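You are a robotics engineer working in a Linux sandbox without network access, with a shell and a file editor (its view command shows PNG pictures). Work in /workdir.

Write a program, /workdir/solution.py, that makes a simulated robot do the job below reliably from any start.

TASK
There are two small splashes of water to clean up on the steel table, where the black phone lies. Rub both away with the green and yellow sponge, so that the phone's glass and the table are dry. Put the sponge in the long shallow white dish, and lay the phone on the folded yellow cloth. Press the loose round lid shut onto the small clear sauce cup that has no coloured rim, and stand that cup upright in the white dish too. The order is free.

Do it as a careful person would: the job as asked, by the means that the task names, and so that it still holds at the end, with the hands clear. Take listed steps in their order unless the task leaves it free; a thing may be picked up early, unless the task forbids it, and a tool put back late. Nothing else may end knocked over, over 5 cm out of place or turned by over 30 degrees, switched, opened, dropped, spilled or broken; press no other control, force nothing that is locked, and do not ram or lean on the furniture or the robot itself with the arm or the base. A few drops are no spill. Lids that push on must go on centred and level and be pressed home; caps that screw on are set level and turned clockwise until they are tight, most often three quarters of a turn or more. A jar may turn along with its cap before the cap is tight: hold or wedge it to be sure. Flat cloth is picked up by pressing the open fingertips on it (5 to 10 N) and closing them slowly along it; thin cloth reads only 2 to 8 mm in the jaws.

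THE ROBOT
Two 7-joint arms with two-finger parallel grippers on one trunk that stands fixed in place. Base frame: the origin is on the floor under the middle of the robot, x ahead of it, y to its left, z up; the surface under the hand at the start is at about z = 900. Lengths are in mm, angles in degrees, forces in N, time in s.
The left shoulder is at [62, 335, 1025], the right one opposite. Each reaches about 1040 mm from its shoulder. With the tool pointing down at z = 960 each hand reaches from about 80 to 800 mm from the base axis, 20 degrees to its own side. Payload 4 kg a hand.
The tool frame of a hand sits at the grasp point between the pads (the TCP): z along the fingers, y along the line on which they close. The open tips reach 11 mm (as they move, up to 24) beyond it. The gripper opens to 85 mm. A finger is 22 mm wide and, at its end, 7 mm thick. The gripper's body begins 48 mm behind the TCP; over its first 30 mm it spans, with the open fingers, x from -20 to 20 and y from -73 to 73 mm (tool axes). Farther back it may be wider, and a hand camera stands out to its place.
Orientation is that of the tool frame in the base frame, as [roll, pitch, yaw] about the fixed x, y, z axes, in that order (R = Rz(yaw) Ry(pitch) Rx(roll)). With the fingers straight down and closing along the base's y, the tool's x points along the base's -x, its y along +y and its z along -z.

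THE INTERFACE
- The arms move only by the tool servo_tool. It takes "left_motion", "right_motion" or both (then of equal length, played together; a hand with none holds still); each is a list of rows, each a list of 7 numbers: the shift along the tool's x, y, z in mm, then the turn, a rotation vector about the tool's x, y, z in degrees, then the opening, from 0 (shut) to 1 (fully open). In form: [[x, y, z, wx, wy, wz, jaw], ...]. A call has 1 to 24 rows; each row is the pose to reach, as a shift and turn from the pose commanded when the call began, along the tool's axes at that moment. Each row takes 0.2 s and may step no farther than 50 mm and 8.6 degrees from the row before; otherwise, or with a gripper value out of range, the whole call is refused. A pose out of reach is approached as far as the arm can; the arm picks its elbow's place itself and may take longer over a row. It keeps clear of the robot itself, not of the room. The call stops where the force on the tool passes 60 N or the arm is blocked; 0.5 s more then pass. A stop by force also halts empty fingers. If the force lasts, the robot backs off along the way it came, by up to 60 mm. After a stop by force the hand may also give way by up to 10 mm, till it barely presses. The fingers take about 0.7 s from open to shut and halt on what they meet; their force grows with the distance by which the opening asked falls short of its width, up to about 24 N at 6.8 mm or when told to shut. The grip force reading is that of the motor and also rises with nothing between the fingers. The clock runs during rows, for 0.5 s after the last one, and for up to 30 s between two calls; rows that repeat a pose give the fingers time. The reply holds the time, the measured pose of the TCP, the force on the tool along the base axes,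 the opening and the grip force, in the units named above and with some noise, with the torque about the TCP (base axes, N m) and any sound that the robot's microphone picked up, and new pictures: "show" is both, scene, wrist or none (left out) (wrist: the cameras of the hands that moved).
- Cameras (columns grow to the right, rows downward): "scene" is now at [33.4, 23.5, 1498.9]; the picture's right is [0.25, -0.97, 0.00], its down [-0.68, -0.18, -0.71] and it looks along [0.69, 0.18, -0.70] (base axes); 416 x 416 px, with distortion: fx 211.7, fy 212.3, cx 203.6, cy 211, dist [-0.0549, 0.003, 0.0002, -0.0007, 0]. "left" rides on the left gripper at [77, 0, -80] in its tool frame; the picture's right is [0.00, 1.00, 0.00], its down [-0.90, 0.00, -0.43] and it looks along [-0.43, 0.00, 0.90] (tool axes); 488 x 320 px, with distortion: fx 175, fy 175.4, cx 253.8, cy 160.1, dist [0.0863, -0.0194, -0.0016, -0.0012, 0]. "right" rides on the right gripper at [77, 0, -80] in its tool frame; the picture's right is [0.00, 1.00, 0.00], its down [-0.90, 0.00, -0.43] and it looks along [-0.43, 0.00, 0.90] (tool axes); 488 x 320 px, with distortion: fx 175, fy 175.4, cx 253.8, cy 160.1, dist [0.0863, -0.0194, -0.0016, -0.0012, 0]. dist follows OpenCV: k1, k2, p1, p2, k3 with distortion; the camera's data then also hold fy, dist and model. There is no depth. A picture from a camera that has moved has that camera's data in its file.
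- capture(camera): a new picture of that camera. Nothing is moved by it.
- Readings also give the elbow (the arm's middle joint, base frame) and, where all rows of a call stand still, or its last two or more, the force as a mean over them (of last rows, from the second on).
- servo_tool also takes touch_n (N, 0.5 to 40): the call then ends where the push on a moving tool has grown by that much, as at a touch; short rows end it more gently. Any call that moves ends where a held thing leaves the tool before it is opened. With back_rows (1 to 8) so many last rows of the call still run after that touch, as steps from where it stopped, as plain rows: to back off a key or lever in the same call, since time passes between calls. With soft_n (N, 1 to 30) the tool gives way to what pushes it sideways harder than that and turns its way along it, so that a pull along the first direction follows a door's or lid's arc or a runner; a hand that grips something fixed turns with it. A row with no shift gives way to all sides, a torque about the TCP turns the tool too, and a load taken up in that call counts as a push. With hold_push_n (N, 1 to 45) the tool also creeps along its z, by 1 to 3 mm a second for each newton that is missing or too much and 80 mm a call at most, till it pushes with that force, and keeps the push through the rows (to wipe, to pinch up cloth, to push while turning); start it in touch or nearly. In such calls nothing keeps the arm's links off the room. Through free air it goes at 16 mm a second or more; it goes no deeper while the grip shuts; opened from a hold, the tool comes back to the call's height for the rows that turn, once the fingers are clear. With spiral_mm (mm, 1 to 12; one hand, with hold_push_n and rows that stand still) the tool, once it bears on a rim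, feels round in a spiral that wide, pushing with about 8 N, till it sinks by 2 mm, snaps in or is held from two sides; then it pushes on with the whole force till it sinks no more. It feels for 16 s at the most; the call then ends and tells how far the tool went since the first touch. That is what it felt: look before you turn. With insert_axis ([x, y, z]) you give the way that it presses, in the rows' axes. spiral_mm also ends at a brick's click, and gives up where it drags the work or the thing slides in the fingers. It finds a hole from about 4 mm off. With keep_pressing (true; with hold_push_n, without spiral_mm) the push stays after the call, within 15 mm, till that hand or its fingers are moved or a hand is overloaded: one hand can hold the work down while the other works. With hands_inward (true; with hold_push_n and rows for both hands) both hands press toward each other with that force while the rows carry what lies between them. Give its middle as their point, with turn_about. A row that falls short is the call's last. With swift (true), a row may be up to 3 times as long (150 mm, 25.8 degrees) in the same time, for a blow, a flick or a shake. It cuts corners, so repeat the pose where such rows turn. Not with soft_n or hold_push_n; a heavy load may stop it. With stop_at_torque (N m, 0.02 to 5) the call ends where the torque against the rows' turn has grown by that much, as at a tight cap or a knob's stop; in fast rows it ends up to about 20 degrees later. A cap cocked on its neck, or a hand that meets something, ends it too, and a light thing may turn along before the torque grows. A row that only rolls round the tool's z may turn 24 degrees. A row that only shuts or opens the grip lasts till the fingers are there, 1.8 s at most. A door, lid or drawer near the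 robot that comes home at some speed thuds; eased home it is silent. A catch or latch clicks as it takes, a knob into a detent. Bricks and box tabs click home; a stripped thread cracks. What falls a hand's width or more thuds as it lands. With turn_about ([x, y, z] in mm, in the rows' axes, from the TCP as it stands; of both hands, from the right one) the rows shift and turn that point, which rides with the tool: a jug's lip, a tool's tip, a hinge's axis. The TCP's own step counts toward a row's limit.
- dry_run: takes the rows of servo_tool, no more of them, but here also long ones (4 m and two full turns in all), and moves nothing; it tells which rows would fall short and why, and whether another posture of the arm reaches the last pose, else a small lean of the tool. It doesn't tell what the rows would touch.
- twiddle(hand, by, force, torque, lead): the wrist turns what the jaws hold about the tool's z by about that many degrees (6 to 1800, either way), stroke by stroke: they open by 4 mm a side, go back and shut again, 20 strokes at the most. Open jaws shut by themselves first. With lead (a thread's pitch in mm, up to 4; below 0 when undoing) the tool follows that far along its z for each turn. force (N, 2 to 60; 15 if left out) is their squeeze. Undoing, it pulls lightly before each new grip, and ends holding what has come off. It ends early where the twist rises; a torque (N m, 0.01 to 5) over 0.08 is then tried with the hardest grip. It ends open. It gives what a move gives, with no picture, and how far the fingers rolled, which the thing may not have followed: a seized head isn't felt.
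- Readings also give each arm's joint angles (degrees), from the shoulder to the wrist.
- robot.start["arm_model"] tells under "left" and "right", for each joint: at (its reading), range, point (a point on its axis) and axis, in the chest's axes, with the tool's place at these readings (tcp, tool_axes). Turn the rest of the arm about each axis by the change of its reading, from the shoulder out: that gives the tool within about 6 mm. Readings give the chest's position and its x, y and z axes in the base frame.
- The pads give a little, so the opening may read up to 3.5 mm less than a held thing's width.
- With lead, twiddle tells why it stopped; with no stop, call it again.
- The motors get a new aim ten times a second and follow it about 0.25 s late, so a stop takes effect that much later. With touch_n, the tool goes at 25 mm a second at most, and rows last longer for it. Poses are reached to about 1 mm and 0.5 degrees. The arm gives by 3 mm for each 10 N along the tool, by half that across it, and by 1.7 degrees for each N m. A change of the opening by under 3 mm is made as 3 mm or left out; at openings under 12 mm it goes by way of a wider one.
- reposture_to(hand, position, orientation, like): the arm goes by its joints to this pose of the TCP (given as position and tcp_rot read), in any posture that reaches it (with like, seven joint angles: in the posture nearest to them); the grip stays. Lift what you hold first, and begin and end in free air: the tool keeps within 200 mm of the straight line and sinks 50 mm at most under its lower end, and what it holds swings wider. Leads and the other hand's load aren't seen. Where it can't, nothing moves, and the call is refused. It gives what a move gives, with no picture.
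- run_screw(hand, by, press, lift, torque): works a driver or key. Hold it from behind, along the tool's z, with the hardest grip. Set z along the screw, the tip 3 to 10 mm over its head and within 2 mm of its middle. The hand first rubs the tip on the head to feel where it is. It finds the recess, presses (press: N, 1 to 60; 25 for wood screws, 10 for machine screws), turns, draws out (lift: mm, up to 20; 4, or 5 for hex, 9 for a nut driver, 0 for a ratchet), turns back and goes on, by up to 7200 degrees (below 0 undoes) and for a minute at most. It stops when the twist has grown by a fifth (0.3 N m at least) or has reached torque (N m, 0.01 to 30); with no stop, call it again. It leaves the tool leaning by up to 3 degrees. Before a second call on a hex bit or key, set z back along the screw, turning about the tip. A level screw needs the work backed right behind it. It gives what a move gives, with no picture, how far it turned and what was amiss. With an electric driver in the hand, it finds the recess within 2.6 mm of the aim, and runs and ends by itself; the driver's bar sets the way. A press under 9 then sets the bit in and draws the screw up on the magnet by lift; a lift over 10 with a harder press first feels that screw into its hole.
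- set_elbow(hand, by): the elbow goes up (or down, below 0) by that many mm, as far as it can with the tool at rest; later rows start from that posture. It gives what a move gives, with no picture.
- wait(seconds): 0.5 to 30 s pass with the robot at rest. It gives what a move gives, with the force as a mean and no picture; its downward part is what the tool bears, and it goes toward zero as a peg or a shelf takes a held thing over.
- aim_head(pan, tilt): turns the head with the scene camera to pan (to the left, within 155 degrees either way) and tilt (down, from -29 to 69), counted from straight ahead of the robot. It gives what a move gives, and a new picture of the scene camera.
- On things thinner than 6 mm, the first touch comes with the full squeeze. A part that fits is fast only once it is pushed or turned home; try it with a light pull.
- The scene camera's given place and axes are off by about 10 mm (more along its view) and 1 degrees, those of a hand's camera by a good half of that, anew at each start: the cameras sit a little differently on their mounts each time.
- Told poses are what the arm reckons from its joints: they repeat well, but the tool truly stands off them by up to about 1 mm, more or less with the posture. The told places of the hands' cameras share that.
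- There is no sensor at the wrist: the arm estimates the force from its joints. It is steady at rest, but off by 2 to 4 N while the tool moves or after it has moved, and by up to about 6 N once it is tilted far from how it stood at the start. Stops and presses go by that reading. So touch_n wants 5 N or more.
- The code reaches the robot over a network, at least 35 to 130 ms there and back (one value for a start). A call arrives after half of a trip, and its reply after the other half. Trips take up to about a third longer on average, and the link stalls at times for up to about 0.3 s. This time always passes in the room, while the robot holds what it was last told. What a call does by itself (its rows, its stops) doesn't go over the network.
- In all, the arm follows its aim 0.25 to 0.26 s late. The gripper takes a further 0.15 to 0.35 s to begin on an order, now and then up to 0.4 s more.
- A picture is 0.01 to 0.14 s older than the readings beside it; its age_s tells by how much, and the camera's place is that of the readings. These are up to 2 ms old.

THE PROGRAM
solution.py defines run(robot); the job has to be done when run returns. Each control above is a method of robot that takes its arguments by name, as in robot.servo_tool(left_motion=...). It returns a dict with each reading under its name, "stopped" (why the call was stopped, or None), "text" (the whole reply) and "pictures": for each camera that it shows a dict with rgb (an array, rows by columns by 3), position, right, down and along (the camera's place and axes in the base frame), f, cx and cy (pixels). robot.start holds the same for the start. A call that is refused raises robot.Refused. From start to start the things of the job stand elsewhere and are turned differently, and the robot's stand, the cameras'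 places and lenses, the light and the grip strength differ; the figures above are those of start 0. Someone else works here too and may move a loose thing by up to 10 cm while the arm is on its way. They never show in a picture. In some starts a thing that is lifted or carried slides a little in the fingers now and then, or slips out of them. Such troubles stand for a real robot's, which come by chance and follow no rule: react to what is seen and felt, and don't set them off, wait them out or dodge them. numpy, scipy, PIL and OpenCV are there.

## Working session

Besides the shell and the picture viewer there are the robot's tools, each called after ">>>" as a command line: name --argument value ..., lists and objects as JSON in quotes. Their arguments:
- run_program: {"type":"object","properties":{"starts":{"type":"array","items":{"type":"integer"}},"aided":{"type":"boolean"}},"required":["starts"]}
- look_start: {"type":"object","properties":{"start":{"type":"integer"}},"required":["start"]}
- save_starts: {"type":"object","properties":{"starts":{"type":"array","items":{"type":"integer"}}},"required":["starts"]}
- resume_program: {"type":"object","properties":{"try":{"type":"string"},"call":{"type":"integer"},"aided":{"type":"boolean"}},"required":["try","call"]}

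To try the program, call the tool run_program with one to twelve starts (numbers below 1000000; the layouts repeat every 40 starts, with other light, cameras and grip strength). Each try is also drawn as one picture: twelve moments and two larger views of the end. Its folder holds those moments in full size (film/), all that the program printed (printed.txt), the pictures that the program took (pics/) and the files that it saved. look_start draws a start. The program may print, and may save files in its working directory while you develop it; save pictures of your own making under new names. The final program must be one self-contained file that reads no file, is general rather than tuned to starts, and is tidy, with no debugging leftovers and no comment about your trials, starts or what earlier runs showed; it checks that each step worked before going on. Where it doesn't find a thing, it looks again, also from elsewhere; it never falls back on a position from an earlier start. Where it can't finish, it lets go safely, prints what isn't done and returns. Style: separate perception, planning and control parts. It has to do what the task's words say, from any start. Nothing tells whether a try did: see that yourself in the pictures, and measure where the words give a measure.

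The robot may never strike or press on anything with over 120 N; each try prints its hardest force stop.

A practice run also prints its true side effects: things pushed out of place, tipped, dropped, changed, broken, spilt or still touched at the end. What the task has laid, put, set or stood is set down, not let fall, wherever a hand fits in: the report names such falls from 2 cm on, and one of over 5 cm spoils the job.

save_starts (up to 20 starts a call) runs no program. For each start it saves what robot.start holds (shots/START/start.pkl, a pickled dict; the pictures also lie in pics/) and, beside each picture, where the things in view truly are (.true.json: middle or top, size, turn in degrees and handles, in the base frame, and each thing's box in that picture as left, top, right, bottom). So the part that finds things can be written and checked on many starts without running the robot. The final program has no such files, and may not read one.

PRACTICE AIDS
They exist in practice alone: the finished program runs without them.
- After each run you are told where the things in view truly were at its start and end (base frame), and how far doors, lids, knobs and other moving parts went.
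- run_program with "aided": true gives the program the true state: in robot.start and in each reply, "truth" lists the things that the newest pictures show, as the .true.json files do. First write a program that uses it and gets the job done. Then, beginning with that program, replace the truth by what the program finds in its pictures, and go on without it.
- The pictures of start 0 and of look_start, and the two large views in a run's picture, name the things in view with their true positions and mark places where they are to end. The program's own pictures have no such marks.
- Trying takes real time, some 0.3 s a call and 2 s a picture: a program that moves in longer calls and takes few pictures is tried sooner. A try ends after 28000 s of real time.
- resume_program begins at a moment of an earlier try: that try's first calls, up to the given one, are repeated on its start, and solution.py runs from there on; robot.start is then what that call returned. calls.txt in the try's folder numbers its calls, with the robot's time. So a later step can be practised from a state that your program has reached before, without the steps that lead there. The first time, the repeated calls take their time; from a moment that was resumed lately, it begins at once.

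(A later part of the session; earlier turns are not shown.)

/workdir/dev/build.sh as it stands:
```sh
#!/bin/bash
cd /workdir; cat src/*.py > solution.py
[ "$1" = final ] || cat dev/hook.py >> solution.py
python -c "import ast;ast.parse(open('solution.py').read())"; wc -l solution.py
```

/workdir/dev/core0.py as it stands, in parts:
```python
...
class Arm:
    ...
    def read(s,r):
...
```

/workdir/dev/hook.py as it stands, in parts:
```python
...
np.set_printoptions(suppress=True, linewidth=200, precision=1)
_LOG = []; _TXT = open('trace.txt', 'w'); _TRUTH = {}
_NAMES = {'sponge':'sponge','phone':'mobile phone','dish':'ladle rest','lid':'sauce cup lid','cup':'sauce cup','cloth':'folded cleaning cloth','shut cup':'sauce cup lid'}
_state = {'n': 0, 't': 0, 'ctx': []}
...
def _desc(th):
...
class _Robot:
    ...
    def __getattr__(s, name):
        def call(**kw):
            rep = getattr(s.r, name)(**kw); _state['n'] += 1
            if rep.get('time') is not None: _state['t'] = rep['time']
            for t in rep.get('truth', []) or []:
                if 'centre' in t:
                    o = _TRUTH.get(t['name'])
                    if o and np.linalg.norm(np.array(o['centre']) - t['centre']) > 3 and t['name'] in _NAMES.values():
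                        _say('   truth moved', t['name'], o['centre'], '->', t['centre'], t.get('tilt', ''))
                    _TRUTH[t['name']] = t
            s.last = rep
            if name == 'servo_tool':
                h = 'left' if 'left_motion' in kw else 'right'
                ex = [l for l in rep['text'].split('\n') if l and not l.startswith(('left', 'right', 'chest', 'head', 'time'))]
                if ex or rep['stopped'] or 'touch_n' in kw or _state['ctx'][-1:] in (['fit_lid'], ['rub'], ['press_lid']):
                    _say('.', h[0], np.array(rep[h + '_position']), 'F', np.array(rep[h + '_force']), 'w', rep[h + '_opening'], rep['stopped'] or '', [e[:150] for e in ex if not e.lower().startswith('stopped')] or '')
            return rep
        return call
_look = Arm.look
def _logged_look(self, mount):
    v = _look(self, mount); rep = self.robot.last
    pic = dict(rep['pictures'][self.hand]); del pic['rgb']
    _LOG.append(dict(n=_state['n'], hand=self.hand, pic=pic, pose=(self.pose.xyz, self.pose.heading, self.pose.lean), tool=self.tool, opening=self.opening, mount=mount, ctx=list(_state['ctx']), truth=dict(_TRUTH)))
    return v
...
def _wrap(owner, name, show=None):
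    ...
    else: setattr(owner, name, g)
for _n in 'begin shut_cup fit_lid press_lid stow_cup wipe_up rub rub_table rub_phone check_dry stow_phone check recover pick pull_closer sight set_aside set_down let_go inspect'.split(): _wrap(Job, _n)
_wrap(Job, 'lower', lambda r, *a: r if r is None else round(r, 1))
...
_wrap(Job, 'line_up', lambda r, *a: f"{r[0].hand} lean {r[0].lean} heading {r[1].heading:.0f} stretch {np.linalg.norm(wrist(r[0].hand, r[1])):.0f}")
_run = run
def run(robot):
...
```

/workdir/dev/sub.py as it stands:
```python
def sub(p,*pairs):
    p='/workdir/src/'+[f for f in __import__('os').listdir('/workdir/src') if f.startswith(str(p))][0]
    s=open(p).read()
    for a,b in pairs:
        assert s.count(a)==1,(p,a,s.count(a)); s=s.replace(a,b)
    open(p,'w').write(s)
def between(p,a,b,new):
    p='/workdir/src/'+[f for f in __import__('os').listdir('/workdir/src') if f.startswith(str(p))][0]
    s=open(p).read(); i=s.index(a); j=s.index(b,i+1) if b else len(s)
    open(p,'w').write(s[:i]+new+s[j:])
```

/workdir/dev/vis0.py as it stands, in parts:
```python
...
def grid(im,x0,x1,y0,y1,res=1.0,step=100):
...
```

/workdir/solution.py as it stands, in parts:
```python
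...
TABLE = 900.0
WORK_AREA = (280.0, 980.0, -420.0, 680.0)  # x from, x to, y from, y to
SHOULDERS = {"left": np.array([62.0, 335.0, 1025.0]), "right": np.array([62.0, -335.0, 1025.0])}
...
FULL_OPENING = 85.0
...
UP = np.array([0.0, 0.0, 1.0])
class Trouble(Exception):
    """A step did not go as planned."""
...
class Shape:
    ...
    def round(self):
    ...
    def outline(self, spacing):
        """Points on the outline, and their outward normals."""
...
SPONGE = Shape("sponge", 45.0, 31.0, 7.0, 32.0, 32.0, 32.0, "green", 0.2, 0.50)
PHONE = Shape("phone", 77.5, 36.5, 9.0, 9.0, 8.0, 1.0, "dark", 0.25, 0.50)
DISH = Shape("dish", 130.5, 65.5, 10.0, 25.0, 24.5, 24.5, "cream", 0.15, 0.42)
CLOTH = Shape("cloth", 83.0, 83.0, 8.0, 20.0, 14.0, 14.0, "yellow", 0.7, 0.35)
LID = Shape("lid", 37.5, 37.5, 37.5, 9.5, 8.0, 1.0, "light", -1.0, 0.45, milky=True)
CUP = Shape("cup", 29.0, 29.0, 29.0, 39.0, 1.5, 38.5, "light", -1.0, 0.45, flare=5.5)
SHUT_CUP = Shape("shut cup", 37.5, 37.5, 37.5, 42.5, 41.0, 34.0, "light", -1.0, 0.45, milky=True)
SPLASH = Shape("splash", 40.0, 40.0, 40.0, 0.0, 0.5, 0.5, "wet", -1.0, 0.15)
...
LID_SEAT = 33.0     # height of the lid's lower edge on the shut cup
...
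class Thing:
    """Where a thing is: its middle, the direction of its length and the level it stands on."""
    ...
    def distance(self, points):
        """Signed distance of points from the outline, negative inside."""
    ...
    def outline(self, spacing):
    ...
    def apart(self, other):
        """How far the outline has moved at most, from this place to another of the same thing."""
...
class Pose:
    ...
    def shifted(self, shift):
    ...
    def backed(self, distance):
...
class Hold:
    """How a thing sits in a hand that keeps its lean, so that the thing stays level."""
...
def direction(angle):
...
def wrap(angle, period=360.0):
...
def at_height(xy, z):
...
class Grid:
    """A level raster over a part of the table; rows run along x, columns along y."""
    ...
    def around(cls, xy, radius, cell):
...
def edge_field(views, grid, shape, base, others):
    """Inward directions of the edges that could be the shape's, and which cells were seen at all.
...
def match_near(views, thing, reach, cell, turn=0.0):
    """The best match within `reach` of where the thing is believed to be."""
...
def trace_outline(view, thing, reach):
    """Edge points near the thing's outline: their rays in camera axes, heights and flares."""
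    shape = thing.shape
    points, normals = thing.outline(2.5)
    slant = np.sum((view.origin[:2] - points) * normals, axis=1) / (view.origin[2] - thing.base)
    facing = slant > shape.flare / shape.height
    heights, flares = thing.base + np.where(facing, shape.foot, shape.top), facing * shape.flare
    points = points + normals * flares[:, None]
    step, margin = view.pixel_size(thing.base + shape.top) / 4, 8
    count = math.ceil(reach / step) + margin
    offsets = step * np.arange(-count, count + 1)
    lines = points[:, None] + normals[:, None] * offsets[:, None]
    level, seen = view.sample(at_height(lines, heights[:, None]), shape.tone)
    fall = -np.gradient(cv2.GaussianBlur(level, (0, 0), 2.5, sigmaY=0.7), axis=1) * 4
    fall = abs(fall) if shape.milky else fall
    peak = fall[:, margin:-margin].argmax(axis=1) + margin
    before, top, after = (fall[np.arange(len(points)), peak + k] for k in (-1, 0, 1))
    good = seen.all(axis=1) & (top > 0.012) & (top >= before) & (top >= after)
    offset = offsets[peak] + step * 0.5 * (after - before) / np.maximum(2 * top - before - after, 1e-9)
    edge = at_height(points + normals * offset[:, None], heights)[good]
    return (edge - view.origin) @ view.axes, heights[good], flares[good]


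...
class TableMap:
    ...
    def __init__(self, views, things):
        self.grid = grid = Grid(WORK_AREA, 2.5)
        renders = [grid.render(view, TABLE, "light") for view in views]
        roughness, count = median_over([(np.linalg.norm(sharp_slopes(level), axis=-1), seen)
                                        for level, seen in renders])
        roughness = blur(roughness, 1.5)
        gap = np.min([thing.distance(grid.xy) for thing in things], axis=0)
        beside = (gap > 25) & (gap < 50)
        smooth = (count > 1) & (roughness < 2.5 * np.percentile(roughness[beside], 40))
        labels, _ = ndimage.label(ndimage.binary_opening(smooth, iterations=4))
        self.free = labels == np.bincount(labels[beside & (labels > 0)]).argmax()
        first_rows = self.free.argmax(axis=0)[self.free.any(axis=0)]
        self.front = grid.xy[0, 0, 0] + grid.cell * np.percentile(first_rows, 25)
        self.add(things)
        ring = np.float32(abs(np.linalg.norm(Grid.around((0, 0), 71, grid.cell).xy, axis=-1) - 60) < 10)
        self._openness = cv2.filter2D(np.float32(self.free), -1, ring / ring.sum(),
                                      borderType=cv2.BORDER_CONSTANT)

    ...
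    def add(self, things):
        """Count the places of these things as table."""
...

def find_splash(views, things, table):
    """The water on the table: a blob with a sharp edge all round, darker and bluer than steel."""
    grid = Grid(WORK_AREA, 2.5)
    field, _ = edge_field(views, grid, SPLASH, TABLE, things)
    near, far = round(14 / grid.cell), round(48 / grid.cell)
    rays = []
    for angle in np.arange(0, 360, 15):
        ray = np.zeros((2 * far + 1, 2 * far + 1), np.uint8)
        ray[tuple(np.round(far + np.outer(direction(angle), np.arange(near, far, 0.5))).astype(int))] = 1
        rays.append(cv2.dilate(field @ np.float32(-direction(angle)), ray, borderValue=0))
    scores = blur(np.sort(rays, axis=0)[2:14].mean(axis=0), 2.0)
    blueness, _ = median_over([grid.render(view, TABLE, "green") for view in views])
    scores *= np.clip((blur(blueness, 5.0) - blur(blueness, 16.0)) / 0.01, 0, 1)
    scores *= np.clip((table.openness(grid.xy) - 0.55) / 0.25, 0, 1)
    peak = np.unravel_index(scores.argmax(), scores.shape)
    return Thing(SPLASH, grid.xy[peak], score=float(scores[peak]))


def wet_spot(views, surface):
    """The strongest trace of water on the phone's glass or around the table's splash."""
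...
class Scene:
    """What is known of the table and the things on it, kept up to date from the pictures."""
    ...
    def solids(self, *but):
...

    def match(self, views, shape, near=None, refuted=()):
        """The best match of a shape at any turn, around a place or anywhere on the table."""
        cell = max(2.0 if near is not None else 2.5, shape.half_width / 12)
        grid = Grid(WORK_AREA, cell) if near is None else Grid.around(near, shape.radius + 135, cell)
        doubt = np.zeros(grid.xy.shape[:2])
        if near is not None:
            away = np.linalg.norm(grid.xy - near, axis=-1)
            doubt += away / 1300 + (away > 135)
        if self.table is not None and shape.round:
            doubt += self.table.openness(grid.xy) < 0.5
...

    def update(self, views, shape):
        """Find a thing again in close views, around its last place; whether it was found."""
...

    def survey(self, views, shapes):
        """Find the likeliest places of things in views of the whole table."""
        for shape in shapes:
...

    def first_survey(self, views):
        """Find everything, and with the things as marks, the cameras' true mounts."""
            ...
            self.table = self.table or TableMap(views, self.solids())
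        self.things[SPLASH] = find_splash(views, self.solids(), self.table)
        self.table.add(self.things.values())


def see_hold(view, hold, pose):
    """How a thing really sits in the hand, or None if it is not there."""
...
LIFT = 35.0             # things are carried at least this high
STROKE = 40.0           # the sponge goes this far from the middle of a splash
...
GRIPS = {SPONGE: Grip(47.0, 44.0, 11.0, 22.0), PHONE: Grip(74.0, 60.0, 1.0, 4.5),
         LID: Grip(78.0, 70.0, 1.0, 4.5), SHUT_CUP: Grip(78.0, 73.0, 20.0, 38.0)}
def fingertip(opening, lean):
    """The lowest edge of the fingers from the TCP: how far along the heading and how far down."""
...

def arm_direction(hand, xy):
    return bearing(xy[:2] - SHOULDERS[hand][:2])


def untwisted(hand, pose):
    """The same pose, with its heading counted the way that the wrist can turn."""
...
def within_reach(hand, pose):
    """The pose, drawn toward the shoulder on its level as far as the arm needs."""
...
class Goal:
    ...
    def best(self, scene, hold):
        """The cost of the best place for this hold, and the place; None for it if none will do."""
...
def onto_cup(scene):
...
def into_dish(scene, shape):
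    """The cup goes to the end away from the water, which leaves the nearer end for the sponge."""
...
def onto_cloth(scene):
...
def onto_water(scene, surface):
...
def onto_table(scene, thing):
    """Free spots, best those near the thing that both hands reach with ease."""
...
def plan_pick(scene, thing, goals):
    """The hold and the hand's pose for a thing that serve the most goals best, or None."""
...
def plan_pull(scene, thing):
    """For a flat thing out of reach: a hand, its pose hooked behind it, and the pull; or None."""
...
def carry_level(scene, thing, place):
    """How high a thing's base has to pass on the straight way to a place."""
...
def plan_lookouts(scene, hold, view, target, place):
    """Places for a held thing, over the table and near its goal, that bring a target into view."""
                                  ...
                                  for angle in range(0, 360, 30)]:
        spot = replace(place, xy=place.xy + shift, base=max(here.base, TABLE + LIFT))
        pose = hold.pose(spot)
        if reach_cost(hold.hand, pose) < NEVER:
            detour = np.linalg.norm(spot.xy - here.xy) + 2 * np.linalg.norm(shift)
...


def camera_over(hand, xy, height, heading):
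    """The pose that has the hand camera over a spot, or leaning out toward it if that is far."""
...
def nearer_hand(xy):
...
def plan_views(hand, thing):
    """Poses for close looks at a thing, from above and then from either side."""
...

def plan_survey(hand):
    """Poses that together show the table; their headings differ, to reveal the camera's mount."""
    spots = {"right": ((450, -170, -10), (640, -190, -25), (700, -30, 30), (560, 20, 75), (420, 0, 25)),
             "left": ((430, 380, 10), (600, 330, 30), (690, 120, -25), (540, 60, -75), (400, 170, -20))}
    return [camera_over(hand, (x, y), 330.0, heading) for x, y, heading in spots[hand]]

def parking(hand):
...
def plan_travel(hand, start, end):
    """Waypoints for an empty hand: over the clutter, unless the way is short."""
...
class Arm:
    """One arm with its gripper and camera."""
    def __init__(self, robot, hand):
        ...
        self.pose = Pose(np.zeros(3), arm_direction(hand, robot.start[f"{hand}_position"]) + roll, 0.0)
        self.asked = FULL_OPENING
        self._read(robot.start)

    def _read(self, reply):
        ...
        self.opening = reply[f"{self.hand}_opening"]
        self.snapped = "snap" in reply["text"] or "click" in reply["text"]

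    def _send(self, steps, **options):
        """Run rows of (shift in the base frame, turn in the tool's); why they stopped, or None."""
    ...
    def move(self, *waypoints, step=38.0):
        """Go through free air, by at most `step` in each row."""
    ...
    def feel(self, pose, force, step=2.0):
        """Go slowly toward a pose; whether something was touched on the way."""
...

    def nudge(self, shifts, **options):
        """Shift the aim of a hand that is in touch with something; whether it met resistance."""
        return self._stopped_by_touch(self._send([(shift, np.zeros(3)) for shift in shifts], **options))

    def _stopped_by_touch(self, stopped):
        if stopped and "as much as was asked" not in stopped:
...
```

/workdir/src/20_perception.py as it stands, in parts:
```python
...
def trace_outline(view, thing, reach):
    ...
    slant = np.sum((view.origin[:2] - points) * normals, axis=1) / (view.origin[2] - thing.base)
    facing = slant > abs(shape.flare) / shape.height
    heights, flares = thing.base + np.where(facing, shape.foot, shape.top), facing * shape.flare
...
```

```bash
cd /workdir; cat > src/50_task.py <<'EOF'
# ======================================================================================
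# The job
# ======================================================================================

HOVER = 70.0        # a hand looks at what it will take from this far back
STILL = {CUP: 2.0, DISH: 4.0, PHONE: 4.0, CLOTH: 10.0}  # two looks at a thing at rest agree so well
SEATED = 3.5        # a lid this near its place has the cup's rim inside its skirt
WET = 0.9
ROUNDS = 30


class Hands:
    """The skills that the job is made of.  One arm works while the other stands aside."""

    def __init__(self, robot):
        self.arms = {hand: Arm(robot, hand) for hand in SHOULDERS}
        self.scene = Scene()
        self.arm = self.hold = self.view = None
        self.surveys = 0

    def park(self, arm):
        arm.move(*plan_travel(arm.hand, arm.pose, parking(arm.hand)))

    def travel(self, hand, pose):
        if self.arm not in (None, self.arms[hand]):
            self.park(self.arm)
        self.arm = self.arms[hand]
        self.arm.move(*plan_travel(hand, self.arm.pose, pose))

    def look(self):
        """A view from the working hand, which also shows how a held thing sits in it."""
        self.view = self.arm.look(self.scene.mounts[self.arm.hand])
        if self.hold is not None:
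            hold = see_hold(self.view, self.hold, self.arm.pose)
            if hold is None or not (self.arm.gripping or hold.shape is SPONGE):
                raise Trouble(f"the {self.hold.shape.name} has slipped")
            self.hold = hold
        return self.view

    def views_from(self, hand, poses):
        views = []
        for pose in poses:
            self.travel(hand, pose)
            views.append(self.look())
        return views

    def survey_views(self):
        self.surveys += 1
        return [view for hand in ("left", "right")
                for view in self.views_from(hand, plan_survey(hand, self.surveys))]

    def close_views(self, thing):
        hand = nearer_hand(thing.xy)
        return self.views_from(hand, plan_views(hand, thing))

    def inspect(self, shape):
        """Look closely at a thing, from up to three sides; whether it was found."""
        hand = nearer_hand(self.scene[shape].xy)
        return any(self.scene.update(self.views_from(hand, [pose]), shape)
                   for pose in plan_views(hand, self.scene[shape]))

    def find_again(self, shape):
        if not (self.scene.update([self.look()], shape) or self.inspect(shape)):
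            raise Trouble(f"the {shape.name} is not where it was")
        return self.scene[shape]

    def held(self):
        return self.hold.thing(self.arm.pose)

    def pick(self, shape, goals):
        """Take a thing with the hand and the lean that suit its goals, and lift it."""
        hold, pose = self.line_up(shape, goals)
        arm, grip, thing = self.arm, GRIPS[shape], self.scene[shape]
        if arm.feel(pose.backed(8), 8.0, step=5.0) or arm.feel(pose, 8.0):
            raise Trouble(f"the fingers met something on their way to the {shape.name}")
        seen = match_near([self.look()], thing, 15.0, 1.5, turn=6.0)
        if seen.score < shape.least_score or seen.apart(thing) > 6:
            raise Trouble(f"the {shape.name} is no longer between the fingers")
        arm.grip(grip.squeeze)
        if abs(arm.opening - grip.width) > 4:
            raise Trouble(f"the fingers closed to {arm.opening} mm on the {shape.name}")
        self.hold = hold
        del self.scene.things[shape]
        self.lift(carry_level(self.scene, thing, thing))
        self.look()
        return thing

    def line_up(self, shape, goals):
        """Bring a hand over a thing until a look from there confirms the planned hold."""
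        for _ in range(5):
            thing = self.scene[shape]
            plan = plan_pick(self.scene, thing, goals)
            if plan is None:
                self.pull_closer(shape)
                continue
            hold, pose = plan
            self.travel(hold.hand, pose.backed(HOVER))
            seen = self.find_again(shape)
            if seen.apart(thing) < 8 and self.arm.hand == hold.hand:
                turn = 0.0 if shape.round else wrap(seen.yaw - pose.heading, 180)
                pose = hold.pose(replace(seen, yaw=pose.heading + turn))
                self.arm.move(pose.backed(HOVER - 25))
                return hold, pose
        raise Trouble(f"no hand gets a hold on the {shape.name}")

    def pull_closer(self, shape):
        """Hook the open fingers behind a thing that is out of reach and slide it nearer."""
        for _ in range(3):
            thing = self.scene[shape]
            plan = plan_pull(self.scene, thing)
            if plan is None:
                break
            hand, pose, pull = plan
            self.travel(hand, pose.backed(HOVER + 20))
            if self.scene.update([self.look()], shape) and self.scene[shape].apart(thing) < 4:
                self.arm.move(pose.backed(30))
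                if self.arm.feel(pose.backed(8), 8.0, step=5.0) or self.arm.feel(pose, 8.0):
                    break
                end = pose.shifted(at_height(pull, 0.0))
                self.arm.move(end, step=10.0)
                self.arm.move(end.shifted(at_height(-0.08 * pull, 0.0)), end.shifted(HOVER * UP), step=15.0)
                self.scene.things[shape] = replace(thing, xy=thing.xy + pull)
                self.find_again(shape)
                return
        raise Trouble(f"the {shape.name} is out of reach")

    def lift(self, level):
        rise = level - self.held().base
        if rise > 3:
            pose = replace(self.arm.pose, lean=self.hold.lean).shifted(rise * UP)
            self.arm.move(within_reach(self.hold.hand, pose), step=10.0)

    def carry(self, place):
        """Bring the held thing over a place, as low as the things on the way allow."""
        level = max(carry_level(self.scene, self.held(), place), place.base + 12)
        self.lift(level)
        over = untwisted(self.hold.hand, self.hold.pose(replace(place, base=level)))
        self.arm.move(over.shifted(max(0.0, self.held().base - level) * UP), over, step=24.0)

    def lookouts(self, target, place):
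        """Carry the held thing to spots near a place that bring a target into view, and look."""
        for spot in plan_lookouts(self.scene, self.hold, self.view, target, place):
            self.carry(spot)
            yield self.look()

    def bring(self, target, make_goal):
        """Carry the held thing over the best place that a target offers; None if out of reach."""
        place, settled = make_goal().best(self.scene, self.hold)[1], False
        for _ in range(8):
            if place is None:
                return None
            before = self.scene[target]
            if settled:
                self.carry(place)
                if not self.scene.has_moved([self.look()], target):
                    self.carry(place)
                    return place
            if not any(self.scene.update([view], target) for view in self.lookouts(before, place)):
                break
            settled = self.scene[target].apart(before) < STILL[target]
            place = make_goal().best(self.scene, self.hold)[1]
        raise Trouble(f"the {target.name} is not where it was")

    def lower(self, place, spare):
        """Lower the held thing on to a place; how far over it the touch came."""
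        pose = untwisted(self.hold.hand, self.hold.pose(place))
        if not (self.arm.feel(pose.shifted(10 * UP), 6.0, step=5.0)
                or self.arm.feel(pose.shifted(-spare * UP), 5.0, step=1.2)):
            raise Trouble(f"the {place.shape.name} met nothing to rest on")
        return self.held().base - place.base

    def release(self):
        thing = self.held()
        self.arm.grip(FULL_OPENING)
        self.hold = None
        self.scene.things[thing.shape] = replace(thing, base=self.scene.level(thing.shape, thing.xy))
        self.arm.move(self.arm.pose.backed(HOVER), step=12.0)

    def set_down(self, place):
        if self.lower(place, 12.0) > 8:
            raise Trouble(f"the {place.shape.name} came to rest too high")
        self.release()
        self.find_again(place.shape)

    def set_aside(self):
        """Put the held thing on a free spot of the table, where either hand can take it."""
        place = onto_table(self.scene, self.held()).best(self.scene, self.hold)[1]
        if place is None:
            raise Trouble(f"there is no free spot for the {self.hold.shape.name}")
        self.carry(place)
        self.set_down(place)

    def deliver(self, target, make_goal):
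        """Set the held thing down on its target, or aside for the other hand if that is too far."""
        place = self.bring(target, make_goal)
        if place is None:
            self.set_aside()
        else:
            self.set_down(place)

    def still_holds(self):
        if self.hold is None or self.hold.shape is not SPONGE:
            return self.hold is not None and self.arm.gripping
        return see_hold(self.arm.look(self.scene.mounts[self.arm.hand]), self.hold, self.arm.pose) is not None

    def let_go(self):
        """Free the working hand after trouble, without letting anything fall."""
        arm = self.arm
        if self.still_holds():
            try:
                self.set_aside()
                return
            except (Trouble, arm.robot.Refused):
                if self.still_holds() and arm.force[2] < 3:
                    arm.feel(arm.pose.shifted((TABLE - arm.pose.xyz[2]) * UP), 5.0)
        self.hold = None
        if arm is not None:
            arm.grip(FULL_OPENING)
            if arm.pose.xyz[2] < TABLE + 2 * HOVER:
                arm.move(arm.pose.backed(HOVER), step=12.0)


class Job(Hands):
    """The steps of the job, each chosen from what the scene shows to be still undone."""

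    def __init__(self, robot):
        super().__init__(robot)
        self.wet = [PHONE, SPLASH]
        self.lid_fast = self.checked = False

    def undone(self):
        """What is still to do, in words, with the step that does it."""
        scene = self.scene
        steps = [("the lid is not on the cup", self.shut_cup, SHUT_CUP not in scene.things),
                 ("the cup is not in the dish", self.stow_cup, not scene.rests_on(SHUT_CUP, DISH)),
                 ("the water is not wiped up", self.wipe_up, bool(self.wet)),
                 ("the sponge is not in the dish", self.wipe_up, not scene.rests_on(SPONGE, DISH)),
                 ("the phone is not on the cloth", self.stow_phone, not scene.rests_on(PHONE, CLOTH)),
                 ("the result is not checked", self.check, not self.checked)]
        return [(words, step) for words, step, to_do in steps if to_do]

    def begin(self):
        for arm in self.arms.values():
            arm.move(replace(arm.pose, xyz=at_height(arm.pose.xyz[:2], 1200.0)), parking(arm.hand))
        self.take_stock()

    def take_stock(self):
        """Free the hand, survey the table and check the faint things from close by."""
        self.let_go()
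        views = self.survey_views()
        if SPLASH in self.scene.things:
            self.scene.later_survey(views)
        else:
            self.scene.first_survey(views)
        for shape in (LID, CUP, SHUT_CUP):
            if shape in self.scene.things:
                self.confirm(views, shape)
        if SPLASH not in self.scene.things:
            self.confirm_splash(views)
        self.checked = False

    def confirm(self, views, shape):
        """Inspect a thing, and try the next likeliest places if it isn't there."""
        refuted = []
        for _ in range(4):
            if self.inspect(shape):
                return
            refuted.append(self.scene[shape])
            self.scene.things[shape] = self.scene.match(views, shape, refuted=refuted)
        del self.scene.things[shape]

    def confirm_splash(self, views):
        scene, refuted = self.scene, []
        for _ in range(4):
            splash = find_splash(views, scene.solids() + refuted, scene.table)
            close = self.close_views(splash)
            wet_spot(close, splash)
            seen = find_splash(close, scene.solids(), scene.table, near=splash.xy)
            if seen.score > SPLASH.least_score:
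                scene.things[SPLASH] = seen
                scene.table.add([seen])
                return
            refuted.append(splash)
        raise Trouble("the splash on the table was not found")

    def shut_cup(self):
        self.lid_fast = False
        self.pick(LID, [onto_cup(self.scene)])
        self.fit_lid()

    def fit_lid(self):
        """Set the held lid on the cup, work it over the rim if need be, and press it home."""
        place = self.bring(CUP, lambda: onto_cup(self.scene))
        if place is None:
            self.set_aside()
            return
        arm = self.arm
        arm.snapped = False
        if self.lower(place, 5.0) > 10:
            raise Trouble("the lid met something over the cup")
        for force in (6.0, 10.0, 14.0):
            if not arm.snapped and self.held().base > place.base + SEATED:
                arm.press(force, 6.0)
                arm.nudge([at_height(2.5 * direction(angle), 0.0) for angle in range(0, 721, 45)] + [0 * UP])
        seated = self.held().base < place.base + SEATED
        if seated:
            arm.press(20.0, 5.0)
        arm.ease_off()
        if not (seated or arm.snapped):
            raise Trouble("the lid did not sit down level on the cup")
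        self.hold = replace(self.hold, shape=SHUT_CUP, rise=self.hold.rise + LID_SEAT)
        del self.scene.things[CUP]
        self.release()
        if not arm.snapped:
            self.press_lid()
        self.lid_fast = arm.snapped

    def press_lid(self):
        """Press on the middle of the lid with the shut fingertips."""
        arm, cup = self.arm, self.find_again(SHUT_CUP)
        pose = fingertips_on(cup, arm.hand, arm.pose)
        self.travel(arm.hand, pose.shifted(40 * UP))
        arm.grip(0.0)
        if arm.feel(pose.shifted(10 * UP), 6.0, step=5.0) or arm.feel(pose.shifted(-10 * UP), 5.0, step=1.2):
            arm.press(25.0, 8.0)
            arm.ease_off()
        arm.move(pose.shifted(50 * UP), step=12.0)
        arm.grip(FULL_OPENING)

    def stow_cup(self):
        """Take the cup by its lid, which also tries whether that is fast, and stand it in the dish."""
        cup = replace(self.pick(SHUT_CUP, [into_dish(self.scene, SHUT_CUP)]), shape=CUP)
        if not self.lid_fast:
            view = next(self.lookouts(cup, self.held()))
            if match_near([view], cup, 10.0, 2.0).score > CUP.least_score:
                self.scene.things[CUP] = cup
                self.hold = replace(self.hold, shape=LID, rise=self.hold.rise - LID_SEAT)
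                self.fit_lid()
                return
        self.deliver(DISH, lambda: into_dish(self.scene, SHUT_CUP))

    def wipe_up(self):
        scene = self.scene
        self.pick(SPONGE, [onto_water(scene, scene[shape]) for shape in self.wet] + [into_dish(scene, SPONGE)])
        for shape in list(self.wet):
            if self.rub_phone() if shape is PHONE else self.rub_table():
                self.wet.remove(shape)
        if self.wet:
            self.set_aside()
        else:
            self.deliver(DISH, lambda: into_dish(scene, SPONGE))

    def rub(self, place, ease, along, across):
        """Press the sponge on a place, ease off by so much, and rub round in an ellipse."""
        self.lower(place, 12.0)
        self.arm.nudge([ease * UP])
        angles = np.arange(1, 25) * 30.0
        sizes = np.minimum(1, np.minimum(angles, angles[::-1] - 30) / 120)
        for _ in range(2):
            self.arm.nudge([at_height(size * direction(angle) @ [along, across], 0.0)
                            for angle, size in zip(angles, sizes)])
        self.lift(carry_level(self.scene, place, place))
        self.look()

    def rub_table(self):
        for along, across in ((20, 20), (25, STROKE), (STROKE, 12)):
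            place = onto_water(self.scene, self.scene[SPLASH]).best(self.scene, self.hold)[1]
            if place is None:
                return False
            self.carry(place)
            self.rub(place, 0.0, along * direction(place.yaw), across * direction(place.yaw + 90))
        return True

    def rub_phone(self):
        for ease in (4.0, 2.5):
            place = self.bring(PHONE, lambda: onto_water(self.scene, self.scene[PHONE]))
            if place is None:
                return False
            yaw = self.scene[PHONE].yaw
            self.rub(place, ease, 32 * direction(yaw), 10 * direction(yaw + 90))
        return True

    def check_dry(self, shape):
        views = self.close_views(self.scene[shape])
        if shape is PHONE and not self.scene.update(views, PHONE):
            raise Trouble("the phone is not where it was")
        if wet_spot(views, self.scene[shape]).score > WET:
            self.wet.append(shape)

    def stow_phone(self):
        for shape in (SPLASH, PHONE):
            self.check_dry(shape)
        if not self.wet:
            self.pick(PHONE, [onto_cloth(self.scene)])
            self.deliver(CLOTH, lambda: onto_cloth(self.scene))

    def check(self):
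        for shape in (CLOTH, PHONE, DISH, SHUT_CUP, SPONGE):
            self.find_again(shape)
        self.checked = True

    def finish(self):
        if self.hold is not None or self.arm.asked < FULL_OPENING:
            self.let_go()
        self.park(self.arm)


def succeeds(step, robot):
    try:
        step()
    except (Trouble, robot.Refused) as trouble:
        print(f"Trouble: {trouble}.")
        return False
    return True


def run(robot):
    job = Job(robot)
    going_well = succeeds(job.begin, robot)
    for _ in range(ROUNDS):
        if going_well and not job.undone():
            break
        going_well = succeeds(job.undone()[0][1] if going_well else job.take_stock, robot)
    succeeds(job.finish, robot)
    for words, _ in job.undone():
        print(f"Not done: {words}.")
EOF
cat > /tmp/e.py <<'EOF'
import sys; sys.path.insert(0,'/workdir/dev')
from sub import *
sub(20,("facing = slant > abs(shape.flare) / shape.height","facing = slant > shape.flare / shape.height"),
('def find_splash(views, things, table):','def find_splash(views, things, table, near=None):'),
('''    grid = Grid(WORK_AREA, 2.5)
    field, _ = edge_field(views, grid, Thing(SPLASH, np.zeros(2)), things)
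    near, far = round(14 / grid.cell), round(48 / grid.cell)
''','''    grid = Grid(WORK_AREA, 2.5) if near is None else Grid.around(near, 100.0, 2.5)
    field, _ = edge_field(views, grid, Thing(SPLASH, np.zeros(2)), things)
    inner, far = round(14 / grid.cell), round(48 / grid.cell)
'''),("np.arange(near, far, 0.5)","np.arange(inner, far, 0.5)"),
('''    def match(self, views''','''    def rests_on(self, shape, holder):
        """Whether a thing lies wholly in the dish, or well on the cloth."""
        if shape not in self.things or holder not in self.things:
            return False
        return self[holder].distance(self[shape].outline(8.0)[0]).max() < {DISH: -3.0, CLOTH: 25.0}[holder]

    def match(self, views'''),
('''    def survey(self, views''','''    def has_moved(self, views, shape):
        """Whether a thing, which may well be hidden, clearly shows away from its last place."""
        thing = self.match(views, shape, self[shape].xy)
        return thing.score > shape.least_score + 0.2 and thing.apart(self[shape]) > 0.25 * shape.half_width

    def survey(self, views'''),
('''        self.things[SPLASH] = find_splash(views, self.solids(), self.table)
        self.table.add(self.things.values())
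''','''        self.table.add(self.solids())

    def later_survey(self, views):
        """Find everything anew; the lid may by now be on the cup."""
        self.things = {SPLASH: self[SPLASH]}
        self.survey(views, (CLOTH, DISH, SPONGE, PHONE))
        shut_cup = self.match(views, SHUT_CUP)
        self.survey(views, (LID, CUP))
        if shut_cup.score > self[LID].score:
            del self.things[LID], self.things[CUP]
            self.things[SHUT_CUP] = shut_cup
'''))
sub(30,('''def plan_survey(hand):
    """Poses that together show the table; their headings differ, to reveal the camera's mount."""
''','''def plan_survey(hand, number):
    """Poses that together show the table, each time from elsewhere.

    Their headings differ, to reveal the camera's mount.
    """
    shift = 35 * (number > 1) * direction(100 * number)
'''),("camera_over(hand, (x, y), 330.0, heading)","camera_over(hand, shift + (x, y), 330.0, heading)"),
('''        spot = replace(place, xy=place.xy + shift, base=max(here.base, TABLE + LIFT))
        pose = hold.pose(spot)
''','''        spot = replace(place, xy=place.xy + shift, base=TABLE)
        pose = hold.pose(replace(spot, base=carry_level(scene, here, spot)))
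'''),
('''def arm_direction(''','''def fingertips_on(thing, hand, pose):
    """The pose, turned like another, that has the shut fingertips on the middle of a thing."""
    ahead, down = fingertip(0.0, pose.lean)
    touch = Hold(thing.shape, hand, pose.lean, np.array([ahead, 0.0]), down + thing.shape.height)
    return touch.pose(replace(thing, yaw=pose.heading))


def arm_direction('''))
sub(40,('''        self.asked = FULL_OPENING
''','''        self.asked = FULL_OPENING
        self.snapped = False
'''),('''        self.snapped = "snap" in reply["text"] or "click" in reply["text"]
''','''        self.snapped |= "snap" in reply["text"] or "click" in reply["text"]

    @property
    def gripping(self):
        return self.opening > self.asked + 1.0
'''),
('''    def _stopped_by_touch(''','''    def press(self, force, depth):
        """Push down till the force is reached, the hand has sunk by `depth` or something snaps."""
        lowest = self.pose.xyz[2] - depth
        for _ in range(15):
            if self.snapped or self.force[2] > force or self.pose.xyz[2] < lowest:
                break
            self.nudge([-0.8 * UP, -1.6 * UP, -2.4 * UP])

    def ease_off(self):
        """Take the push off what the hand presses on; the arm is about as stiff as 1 N a mm."""
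        self.nudge([part * max(0.0, self.force[2] - 3.0) * UP for part in (0.25, 0.5, 0.75, 1.0)])

    def _stopped_by_touch('''),
('''    def nudge(self, shifts, **options):
        """Shift the aim of a hand that is in touch with something; whether it met resistance."""
        return self._stopped_by_touch(self._send([(shift, np.zeros(3)) for shift in shifts], **options))
''','''    def nudge(self, shifts):
        """Shift the aim of a hand that is in touch with something."""
        self._stopped_by_touch(self._send([(shift, np.zeros(3)) for shift in shifts]))
'''))
s=open('/workdir/dev/hook.py').read()
s=s.replace("'begin shut_cup fit_lid press_lid stow_cup wipe_up rub rub_table rub_phone check_dry stow_phone check recover pick pull_closer sight set_aside set_down let_go inspect'","'take_stock confirm_splash shut_cup fit_lid press_lid stow_cup wipe_up rub rub_table rub_phone check_dry stow_phone check pick pull_closer bring set_aside set_down let_go inspect'")
s=s.replace("_run = run","""_wrap(globals(), 'find_splash', lambda r, *a: _desc(r))
_wrap(Scene, 'has_moved', lambda r, *a: r)
if _EXTRA_WET:
    _cs = Job.confirm_splash
    def _cs2(self, views):
        _cs(self, views); _state['ctx'].append('wetphone'); v = self.close_views(self.scene[PHONE]); self.scene.update(v, PHONE); wet_spot(v, self.scene[PHONE]); _state['ctx'].pop()
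    Job.confirm_splash = _cs2
_run = run""").replace("_LOG = [];","_EXTRA_WET = True\n_LOG = [];").replace("ctx=list(_state['ctx']),","ctx=list(_state['ctx']), hold=_HOLD(), things=_THINGS(),")
s=s.replace("_look = Arm.look","""_JOB = []
_init = Job.__init__
def _init2(self, robot): _init(self, robot); _JOB.append(self)
Job.__init__ = _init2
def _HOLD():
    h = _JOB[0].hold
    return h and (h.shape.name, h.hand, h.lean, h.offset, h.rise, h.turn)
def _THINGS(): return {t.shape.name: (t.xy, t.yaw, t.base) for t in _JOB[0].scene.things.values()}
_look = Arm.look""")
s=s.replace("['fit_lid'], ['rub'], ['press_lid']","['fit_lid'], ['rub'], ['press_lid'], ['pull_closer']")
open('/workdir/dev/hook.py','w').write(s)
EOF
python /tmp/e.py; dev/build.sh; python -m pyflakes solution.py 2>&1 | head
```

```text
1557 solution.py
python3.13: No module named pyflakes
```

>>> run_program --starts '[0,2,11,34]' --aided true

```text
start 0: the program ran to its end; ended at 1180 s after 705 calls; force stops 0; side effects: none; picture: runs/016_start0/film.png
truly, at the start (base frame, mm): sponge middle [489.0, 93.0, 916.0]; ladle rest top [548.0, 311.0, 904.0], turned 27.0 degrees; sauce cup middle [674.0, -34.0, 920.0], turned 93.0 degrees; ladle rest middle [548.0, 311.0, 912.0], turned 27.0 degrees; mobile phone middle [781.0, -188.0, 904.0], turned 19.0 degrees; folded cleaning cloth middle [780.0, 155.0, 910.0], turned -90.0 degrees; lid side flap middle [640.0, -332.0, 933.0], turned to 15.7 degrees (shut 104.0, open 0.0); box lid middle [615.0, -444.0, 916.0], turned to 7.8 degrees (shut 98.0, open 0.0); fried-chicken box middle [699.0, -465.0, 987.0], turned 80.0 degrees
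truly, at the end (base frame, mm): sponge middle [489.0, 93.0, 916.0]; ladle rest top [548.0, 311.0, 904.0], turned 27.0 degrees; sauce cup middle [609.0, 1.0, 920.0], turned 92.0 degrees; ladle rest middle [548.0, 311.0, 912.0], turned 27.0 degrees; mobile phone middle [781.0, -188.0, 904.0], turned 19.0 degrees; folded cleaning cloth middle [780.0, 155.0, 910.0], turned -90.0 degrees; lid side flap middle [515.0, -527.0, 965.0], turned to 99.4 degrees (shut 104.0, open 0.0); box lid middle [529.0, -618.0, 961.0], turned to 98.4 degrees (shut 98.0, open 0.0); fried-chicken box middle [558.0, -606.0, 959.0], turned -67.0 degrees; box lid middle [615.0, -444.0, 916.0], turned to 7.8 degrees (shut 98.0, open 0.0); lid side flap middle [600.0, -559.0, 908.0], turned to 1.3 degrees (shut 104.0, open 0.0); box lid middle [638.0, -492.0, 916.0], turned to 9.8 degrees (shut 98.0, open 0.0); fried-chicken box middle [699.0, -465.0, 987.0], turned 80.0 degrees; lid side flap middle [640.0, -332.0, 933.0], turned to 15.7 degrees (shut 104.0, open 0.0); fried-chicken box middle [704.0, -550.0, 982.0], turned 54.0 degrees
truly, parts that move: lid side flap turns from 104 (shut) to 0 (open) degrees: 15.7 at the start, 1.3 to 15.7 on the way, 1.3 at the end; box lid turns from 98 (shut) to 0 (open) degrees: 7.8 at the start, 7.8 to 7.8 on the way, 7.8 at the end; box lid turns from 98 (shut) to 0 (open) degrees: 98.4 at the start, 98.4 to 98.4 on the way, 98.4 at the end; box lid turns from 98 (shut) to 0 (open) degrees: 7.8 at the start, 7.8 to 7.8 on the way, 7.8 at the end; lid side flap turns from 104 (shut) to 0 (open) degrees: 15.7 at the start, 15.7 to 15.7 on the way, 15.7 at the end; box lid turns from 98 (shut) to 0 (open) degrees: 9.8 at the start, 9.8 to 9.8 on the way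, 9.8 at the end; lid side flap turns from 104 (shut) to 0 (open) degrees: 1.3 at the start, 1.3 to 1.3 on the way, 1.3 at the end; lid side flap turns from 104 (shut) to 0 (open) degrees: 3.6 at the start, 3.6 to 3.6 on the way, 3.6 at the end
Trouble: the shut cup has slipped.
Trouble: the shut cup has slipped.
Trouble: the shut cup has slipped.
Trouble: the shut cup has slipped.
Trouble: the shut cup has slipped.
Trouble: the shut cup has slipped.
Trouble: the shut cup has slipped.
Trouble: the shut cup has slipped.
Trouble: the shut cup has slipped.
Trouble: the shut cup has slipped.
Trouble: the shut cup has slipped.
Trouble: the shut cup has slipped.
Trouble: the shut cup has slipped.
Trouble: the shut cup has slipped.
Trouble: the shut cup has slipped.
Not done: the cup is not in the dish.
Not done: the water is not wiped up.
Not done: the sponge is not in the dish.
Not done: the phone is not on the cloth.
Not done: the result is not checked.

start 2: the program ran to its end; ended at 433 s after 249 calls; force stops 0; side effects: none; picture: runs/016_start2/film.png
truly, at the start (base frame, mm): sponge middle [569.0, 0.0, 916.0]; ladle rest top [550.0, 200.0, 904.0], turned 0.0 degrees; sauce cup middle [703.0, -61.0, 920.0], turned -64.0 degrees; ladle rest middle [550.0, 200.0, 912.0], turned 0.0 degrees; mobile phone middle [800.0, -194.0, 904.0], turned -64.0 degrees; folded cleaning cloth middle [749.0, 156.0, 910.0], turned 1.0 degrees; lid side flap middle [640.0, -332.0, 933.0], turned to 15.7 degrees (shut 104.0, open 0.0); box lid middle [615.0, -444.0, 916.0], turned to 7.8 degrees (shut 98.0, open 0.0); fried-chicken box middle [699.0, -465.0, 987.0], turned 80.0 degrees; box lid middle [638.0, -492.0, 916.0], turned to 9.8 degrees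 (shut 98.0, open 0.0)
truly, at the end (base frame, mm): sponge middle [547.0, 143.0, 920.0]; ladle rest top [550.0, 200.0, 904.0], turned 0.0 degrees; sauce cup middle [550.0, 258.0, 924.0], turned -34.0 degrees; ladle rest middle [550.0, 200.0, 912.0], turned 0.0 degrees; mobile phone middle [743.0, 154.0, 925.0], turned -58.0 degrees; folded cleaning cloth middle [749.0, 156.0, 910.0], turned 1.0 degrees; lid side flap middle [515.0, -527.0, 965.0], turned to 99.4 degrees (shut 104.0, open 0.0); box lid middle [529.0, -618.0, 961.0], turned to 98.4 degrees (shut 98.0, open 0.0); fried-chicken box middle [558.0, -606.0, 959.0], turned -67.0 degrees; box lid middle [615.0, -444.0, 916.0], turned to 7.8 degrees (shut 98.0, open 0.0); lid side flap middle [600.0, -559.0, 908.0], turned to 1.3 degrees (shut 104.0, open 0.0); sauce cup lid middle [550.0, 258.0, 942.0], turned -45.0 degrees; box lid middle [638.0, -492.0, 916.0], turned to 9.8 degrees (shut 98.0, open 0.0); fried-chicken box middle [699.0, -465.0, 987.0], turned 80.0 degrees; lid side flap middle [640.0, -332.0, 933.0], turned to 15.7 degrees (shut 104.0, open 0.0); fried-chicken box middle [704.0, -550.0, 982.0], turned 54.0 degrees
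truly, parts that move: lid side flap turns from 104 (shut) to 0 (open) degrees: 15.7 at the start, 1.3 to 15.7 on the way, 15.7 at the end; box lid turns from 98 (shut) to 0 (open) degrees: 7.8 at the start, 7.8 to 7.8 on the way, 7.8 at the end; box lid turns from 98 (shut) to 0 (open) degrees: 9.8 at the start, 9.8 to 9.8 on the way, 9.8 at the end; box lid turns from 98 (shut) to 0 (open) degrees: 98.4 at the start, 98.4 to 98.4 on the way, 98.4 at the end; lid side flap turns from 104 (shut) to 0 (open) degrees: 15.7 at the start, 15.7 to 15.7 on the way, 15.7 at the end; lid side flap turns from 104 (shut) to 0 (open) degrees: 1.3 at the start, 1.3 to 1.3 on the way, 1.3 at the end; lid side flap turns from 104 (shut) to 0 (open) degrees: 3.6 at the start, 3.6 to 3.6 on the way, 3.6 at the end; corner tab turns from 88 (shut) to 0 (open) degrees: 0 at the start, 0 to 0 on the way, 0 at the end
Trouble: the shut cup has slipped.

start 11: the program ran to its end; ended at 1126 s after 688 calls; force stops 0; side effects: none; picture: runs/016_start11/film.png
truly, at the start (base frame, mm): sponge middle [542.0, -28.0, 916.0]; ladle rest top [580.0, 417.0, 904.0], turned -179.0 degrees; sauce cup middle [650.0, -20.0, 920.0], turned -90.0 degrees; ladle rest middle [580.0, 417.0, 912.0], turned -179.0 degrees; mobile phone middle [750.0, -194.0, 904.0], turned -64.0 degrees; folded cleaning cloth middle [725.0, 136.0, 910.0], turned -72.0 degrees; lid side flap middle [590.0, -332.0, 933.0], turned to 15.7 degrees (shut 104.0, open 0.0)
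truly, at the end (base frame, mm): sponge middle [542.0, -28.0, 916.0]; ladle rest top [580.0, 417.0, 904.0], turned -179.0 degrees; sauce cup middle [460.0, 179.0, 920.0], turned 81.0 degrees; ladle rest middle [580.0, 417.0, 912.0], turned -179.0 degrees; mobile phone middle [750.0, -194.0, 904.0], turned -64.0 degrees; folded cleaning cloth middle [725.0, 136.0, 910.0], turned -72.0 degrees; box lid middle [479.0, -618.0, 961.0], turned to 98.4 degrees (shut 98.0, open 0.0); fried-chicken box middle [508.0, -606.0, 959.0], turned -67.0 degrees; box lid middle [565.0, -444.0, 916.0], turned to 7.8 degrees (shut 98.0, open 0.0); lid side flap middle [550.0, -559.0, 908.0], turned to 1.3 degrees (shut 104.0, open 0.0); box lid middle [588.0, -492.0, 916.0], turned to 9.8 degrees (shut 98.0, open 0.0); fried-chicken box middle [649.0, -465.0, 987.0], turned 80.0 degrees; fried-chicken box middle [654.0, -550.0, 982.0], turned 54.0 degrees; lid side flap middle [590.0, -332.0, 933.0], turned to 15.7 degrees (shut 104.0, open 0.0); sauce cup lid middle [460.0, 179.0, 938.0], turned 78.0 degrees
truly, parts that move: lid side flap turns from 104 (shut) to 0 (open) degrees: 15.7 at the start, 1.3 to 15.7 on the way, 15.7 at the end; box lid turns from 98 (shut) to 0 (open) degrees: 98.4 at the start, 98.4 to 98.4 on the way, 98.4 at the end; box lid turns from 98 (shut) to 0 (open) degrees: 7.8 at the start, 7.8 to 7.8 on the way, 7.8 at the end; lid side flap turns from 104 (shut) to 0 (open) degrees: 15.7 at the start, 15.7 to 15.7 on the way, 15.7 at the end; box lid turns from 98 (shut) to 0 (open) degrees: 9.8 at the start, 9.8 to 9.8 on the way, 9.8 at the end; lid side flap turns from 104 (shut) to 0 (open) degrees: 1.3 at the start, 1.3 to 1.3 on the way, 1.3 at the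 end; lid side flap turns from 104 (shut) to 0 (open) degrees: 3.6 at the start, 3.6 to 3.6 on the way, 3.6 at the end; lid side flap turns from 101 (shut) to 0 (open) degrees: -0 at the start, -0 to -0 on the way, -0 at the end
Trouble: the shut cup has slipped.
Trouble: the shut cup has slipped.
Trouble: the shut cup has slipped.
Trouble: the shut cup has slipped.
Trouble: the shut cup has slipped.
Trouble: the shut cup has slipped.
Trouble: the shut cup has slipped.
Trouble: the shut cup has slipped.
Trouble: the shut cup has slipped.
Trouble: the shut cup has slipped.
Trouble: the shut cup has slipped.
Trouble: the shut cup has slipped.
Trouble: the shut cup has slipped.
Trouble: the shut cup has slipped.
Trouble: the shut cup has slipped.
Not done: the cup is not in the dish.
Not done: the water is not wiped up.
Not done: the sponge is not in the dish.
Not done: the phone is not on the cloth.
Not done: the result is not checked.

start 34: the program ran to its end; ended at 960 s after 542 calls; force stops 0; side effects: none; picture: runs/016_start34/film.png
truly, at the start (base frame, mm): sponge middle [454.0, 150.0, 916.0]; ladle rest top [489.0, 427.0, 904.0], turned 66.0 degrees; sauce cup middle [669.0, -13.0, 920.0], turned 175.0 degrees; ladle rest middle [489.0, 427.0, 912.0], turned 66.0 degrees; mobile phone middle [750.0, -144.0, 904.0], turned -64.0 degrees; folded cleaning cloth middle [755.0, 206.0, 910.0], turned -172.0 degrees; lid side flap middle [590.0, -282.0, 933.0], turned to 15.7 degrees (shut 104.0, open 0.0); box lid middle [565.0, -394.0, 916.0], turned to 7.8 degrees (shut 98.0, open 0.0)
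truly, at the end (base frame, mm): sponge middle [524.0, 409.0, 920.0]; ladle rest top [489.0, 427.0, 904.0], turned 66.0 degrees; sauce cup middle [426.0, 456.0, 924.0], turned -131.0 degrees; ladle rest middle [489.0, 427.0, 912.0], turned 66.0 degrees; mobile phone middle [752.0, 206.0, 925.0], turned -54.0 degrees; folded cleaning cloth middle [755.0, 206.0, 910.0], turned -172.0 degrees; sauce cup lid middle [426.0, 456.0, 942.0], turned -36.0 degrees; box lid middle [479.0, -568.0, 961.0], turned to 98.4 degrees (shut 98.0, open 0.0); fried-chicken box middle [508.0, -556.0, 959.0], turned -67.0 degrees; lid side flap middle [550.0, -509.0, 908.0], turned to 1.3 degrees (shut 104.0, open 0.0); box lid middle [565.0, -394.0, 916.0], turned to 7.8 degrees (shut 98.0, open 0.0); box lid middle [588.0, -442.0, 916.0], turned to 9.8 degrees (shut 98.0, open 0.0); fried-chicken box middle [654.0, -500.0, 982.0], turned 54.0 degrees; fried-chicken box middle [649.0, -415.0, 987.0], turned 80.0 degrees; lid side flap middle [590.0, -282.0, 933.0], turned to 15.7 degrees (shut 104.0, open 0.0)
truly, parts that move: lid side flap turns from 104 (shut) to 0 (open) degrees: 15.7 at the start, 0.2 to 15.7 on the way, 1.3 at the end; box lid turns from 98 (shut) to 0 (open) degrees: 7.8 at the start, 1.5 to 98.4 on the way, 7.8 at the end; box lid turns from 98 (shut) to 0 (open) degrees: 98.4 at the start, 98.4 to 98.4 on the way, 98.4 at the end; box lid turns from 98 (shut) to 0 (open) degrees: 7.8 at the start, 7.8 to 7.8 on the way, 7.8 at the end; lid side flap turns from 104 (shut) to 0 (open) degrees: 1.3 at the start, 1.3 to 1.3 on the way, 1.3 at the end; lid side flap turns from 104 (shut) to 0 (open) degrees: 3.6 at the start, 3.6 to 3.6 on the way, 3.6 at the end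; box lid turns from 98 (shut) to 0 (open) degrees: 9.8 at the start, 9.8 to 9.8 on the way, 9.8 at the end; lid side flap turns from 104 (shut) to 0 (open) degrees: 15.7 at the start, 15.7 to 15.7 on the way, 15.7 at the end
Trouble: the shut cup has slipped.
Trouble: the shut cup has slipped.
Trouble: the shut cup has slipped.
Trouble: the shut cup has slipped.
Trouble: the shut cup has slipped.
Trouble: the shut cup has slipped.
Trouble: the shut cup has slipped.
Trouble: the shut cup has slipped.
```

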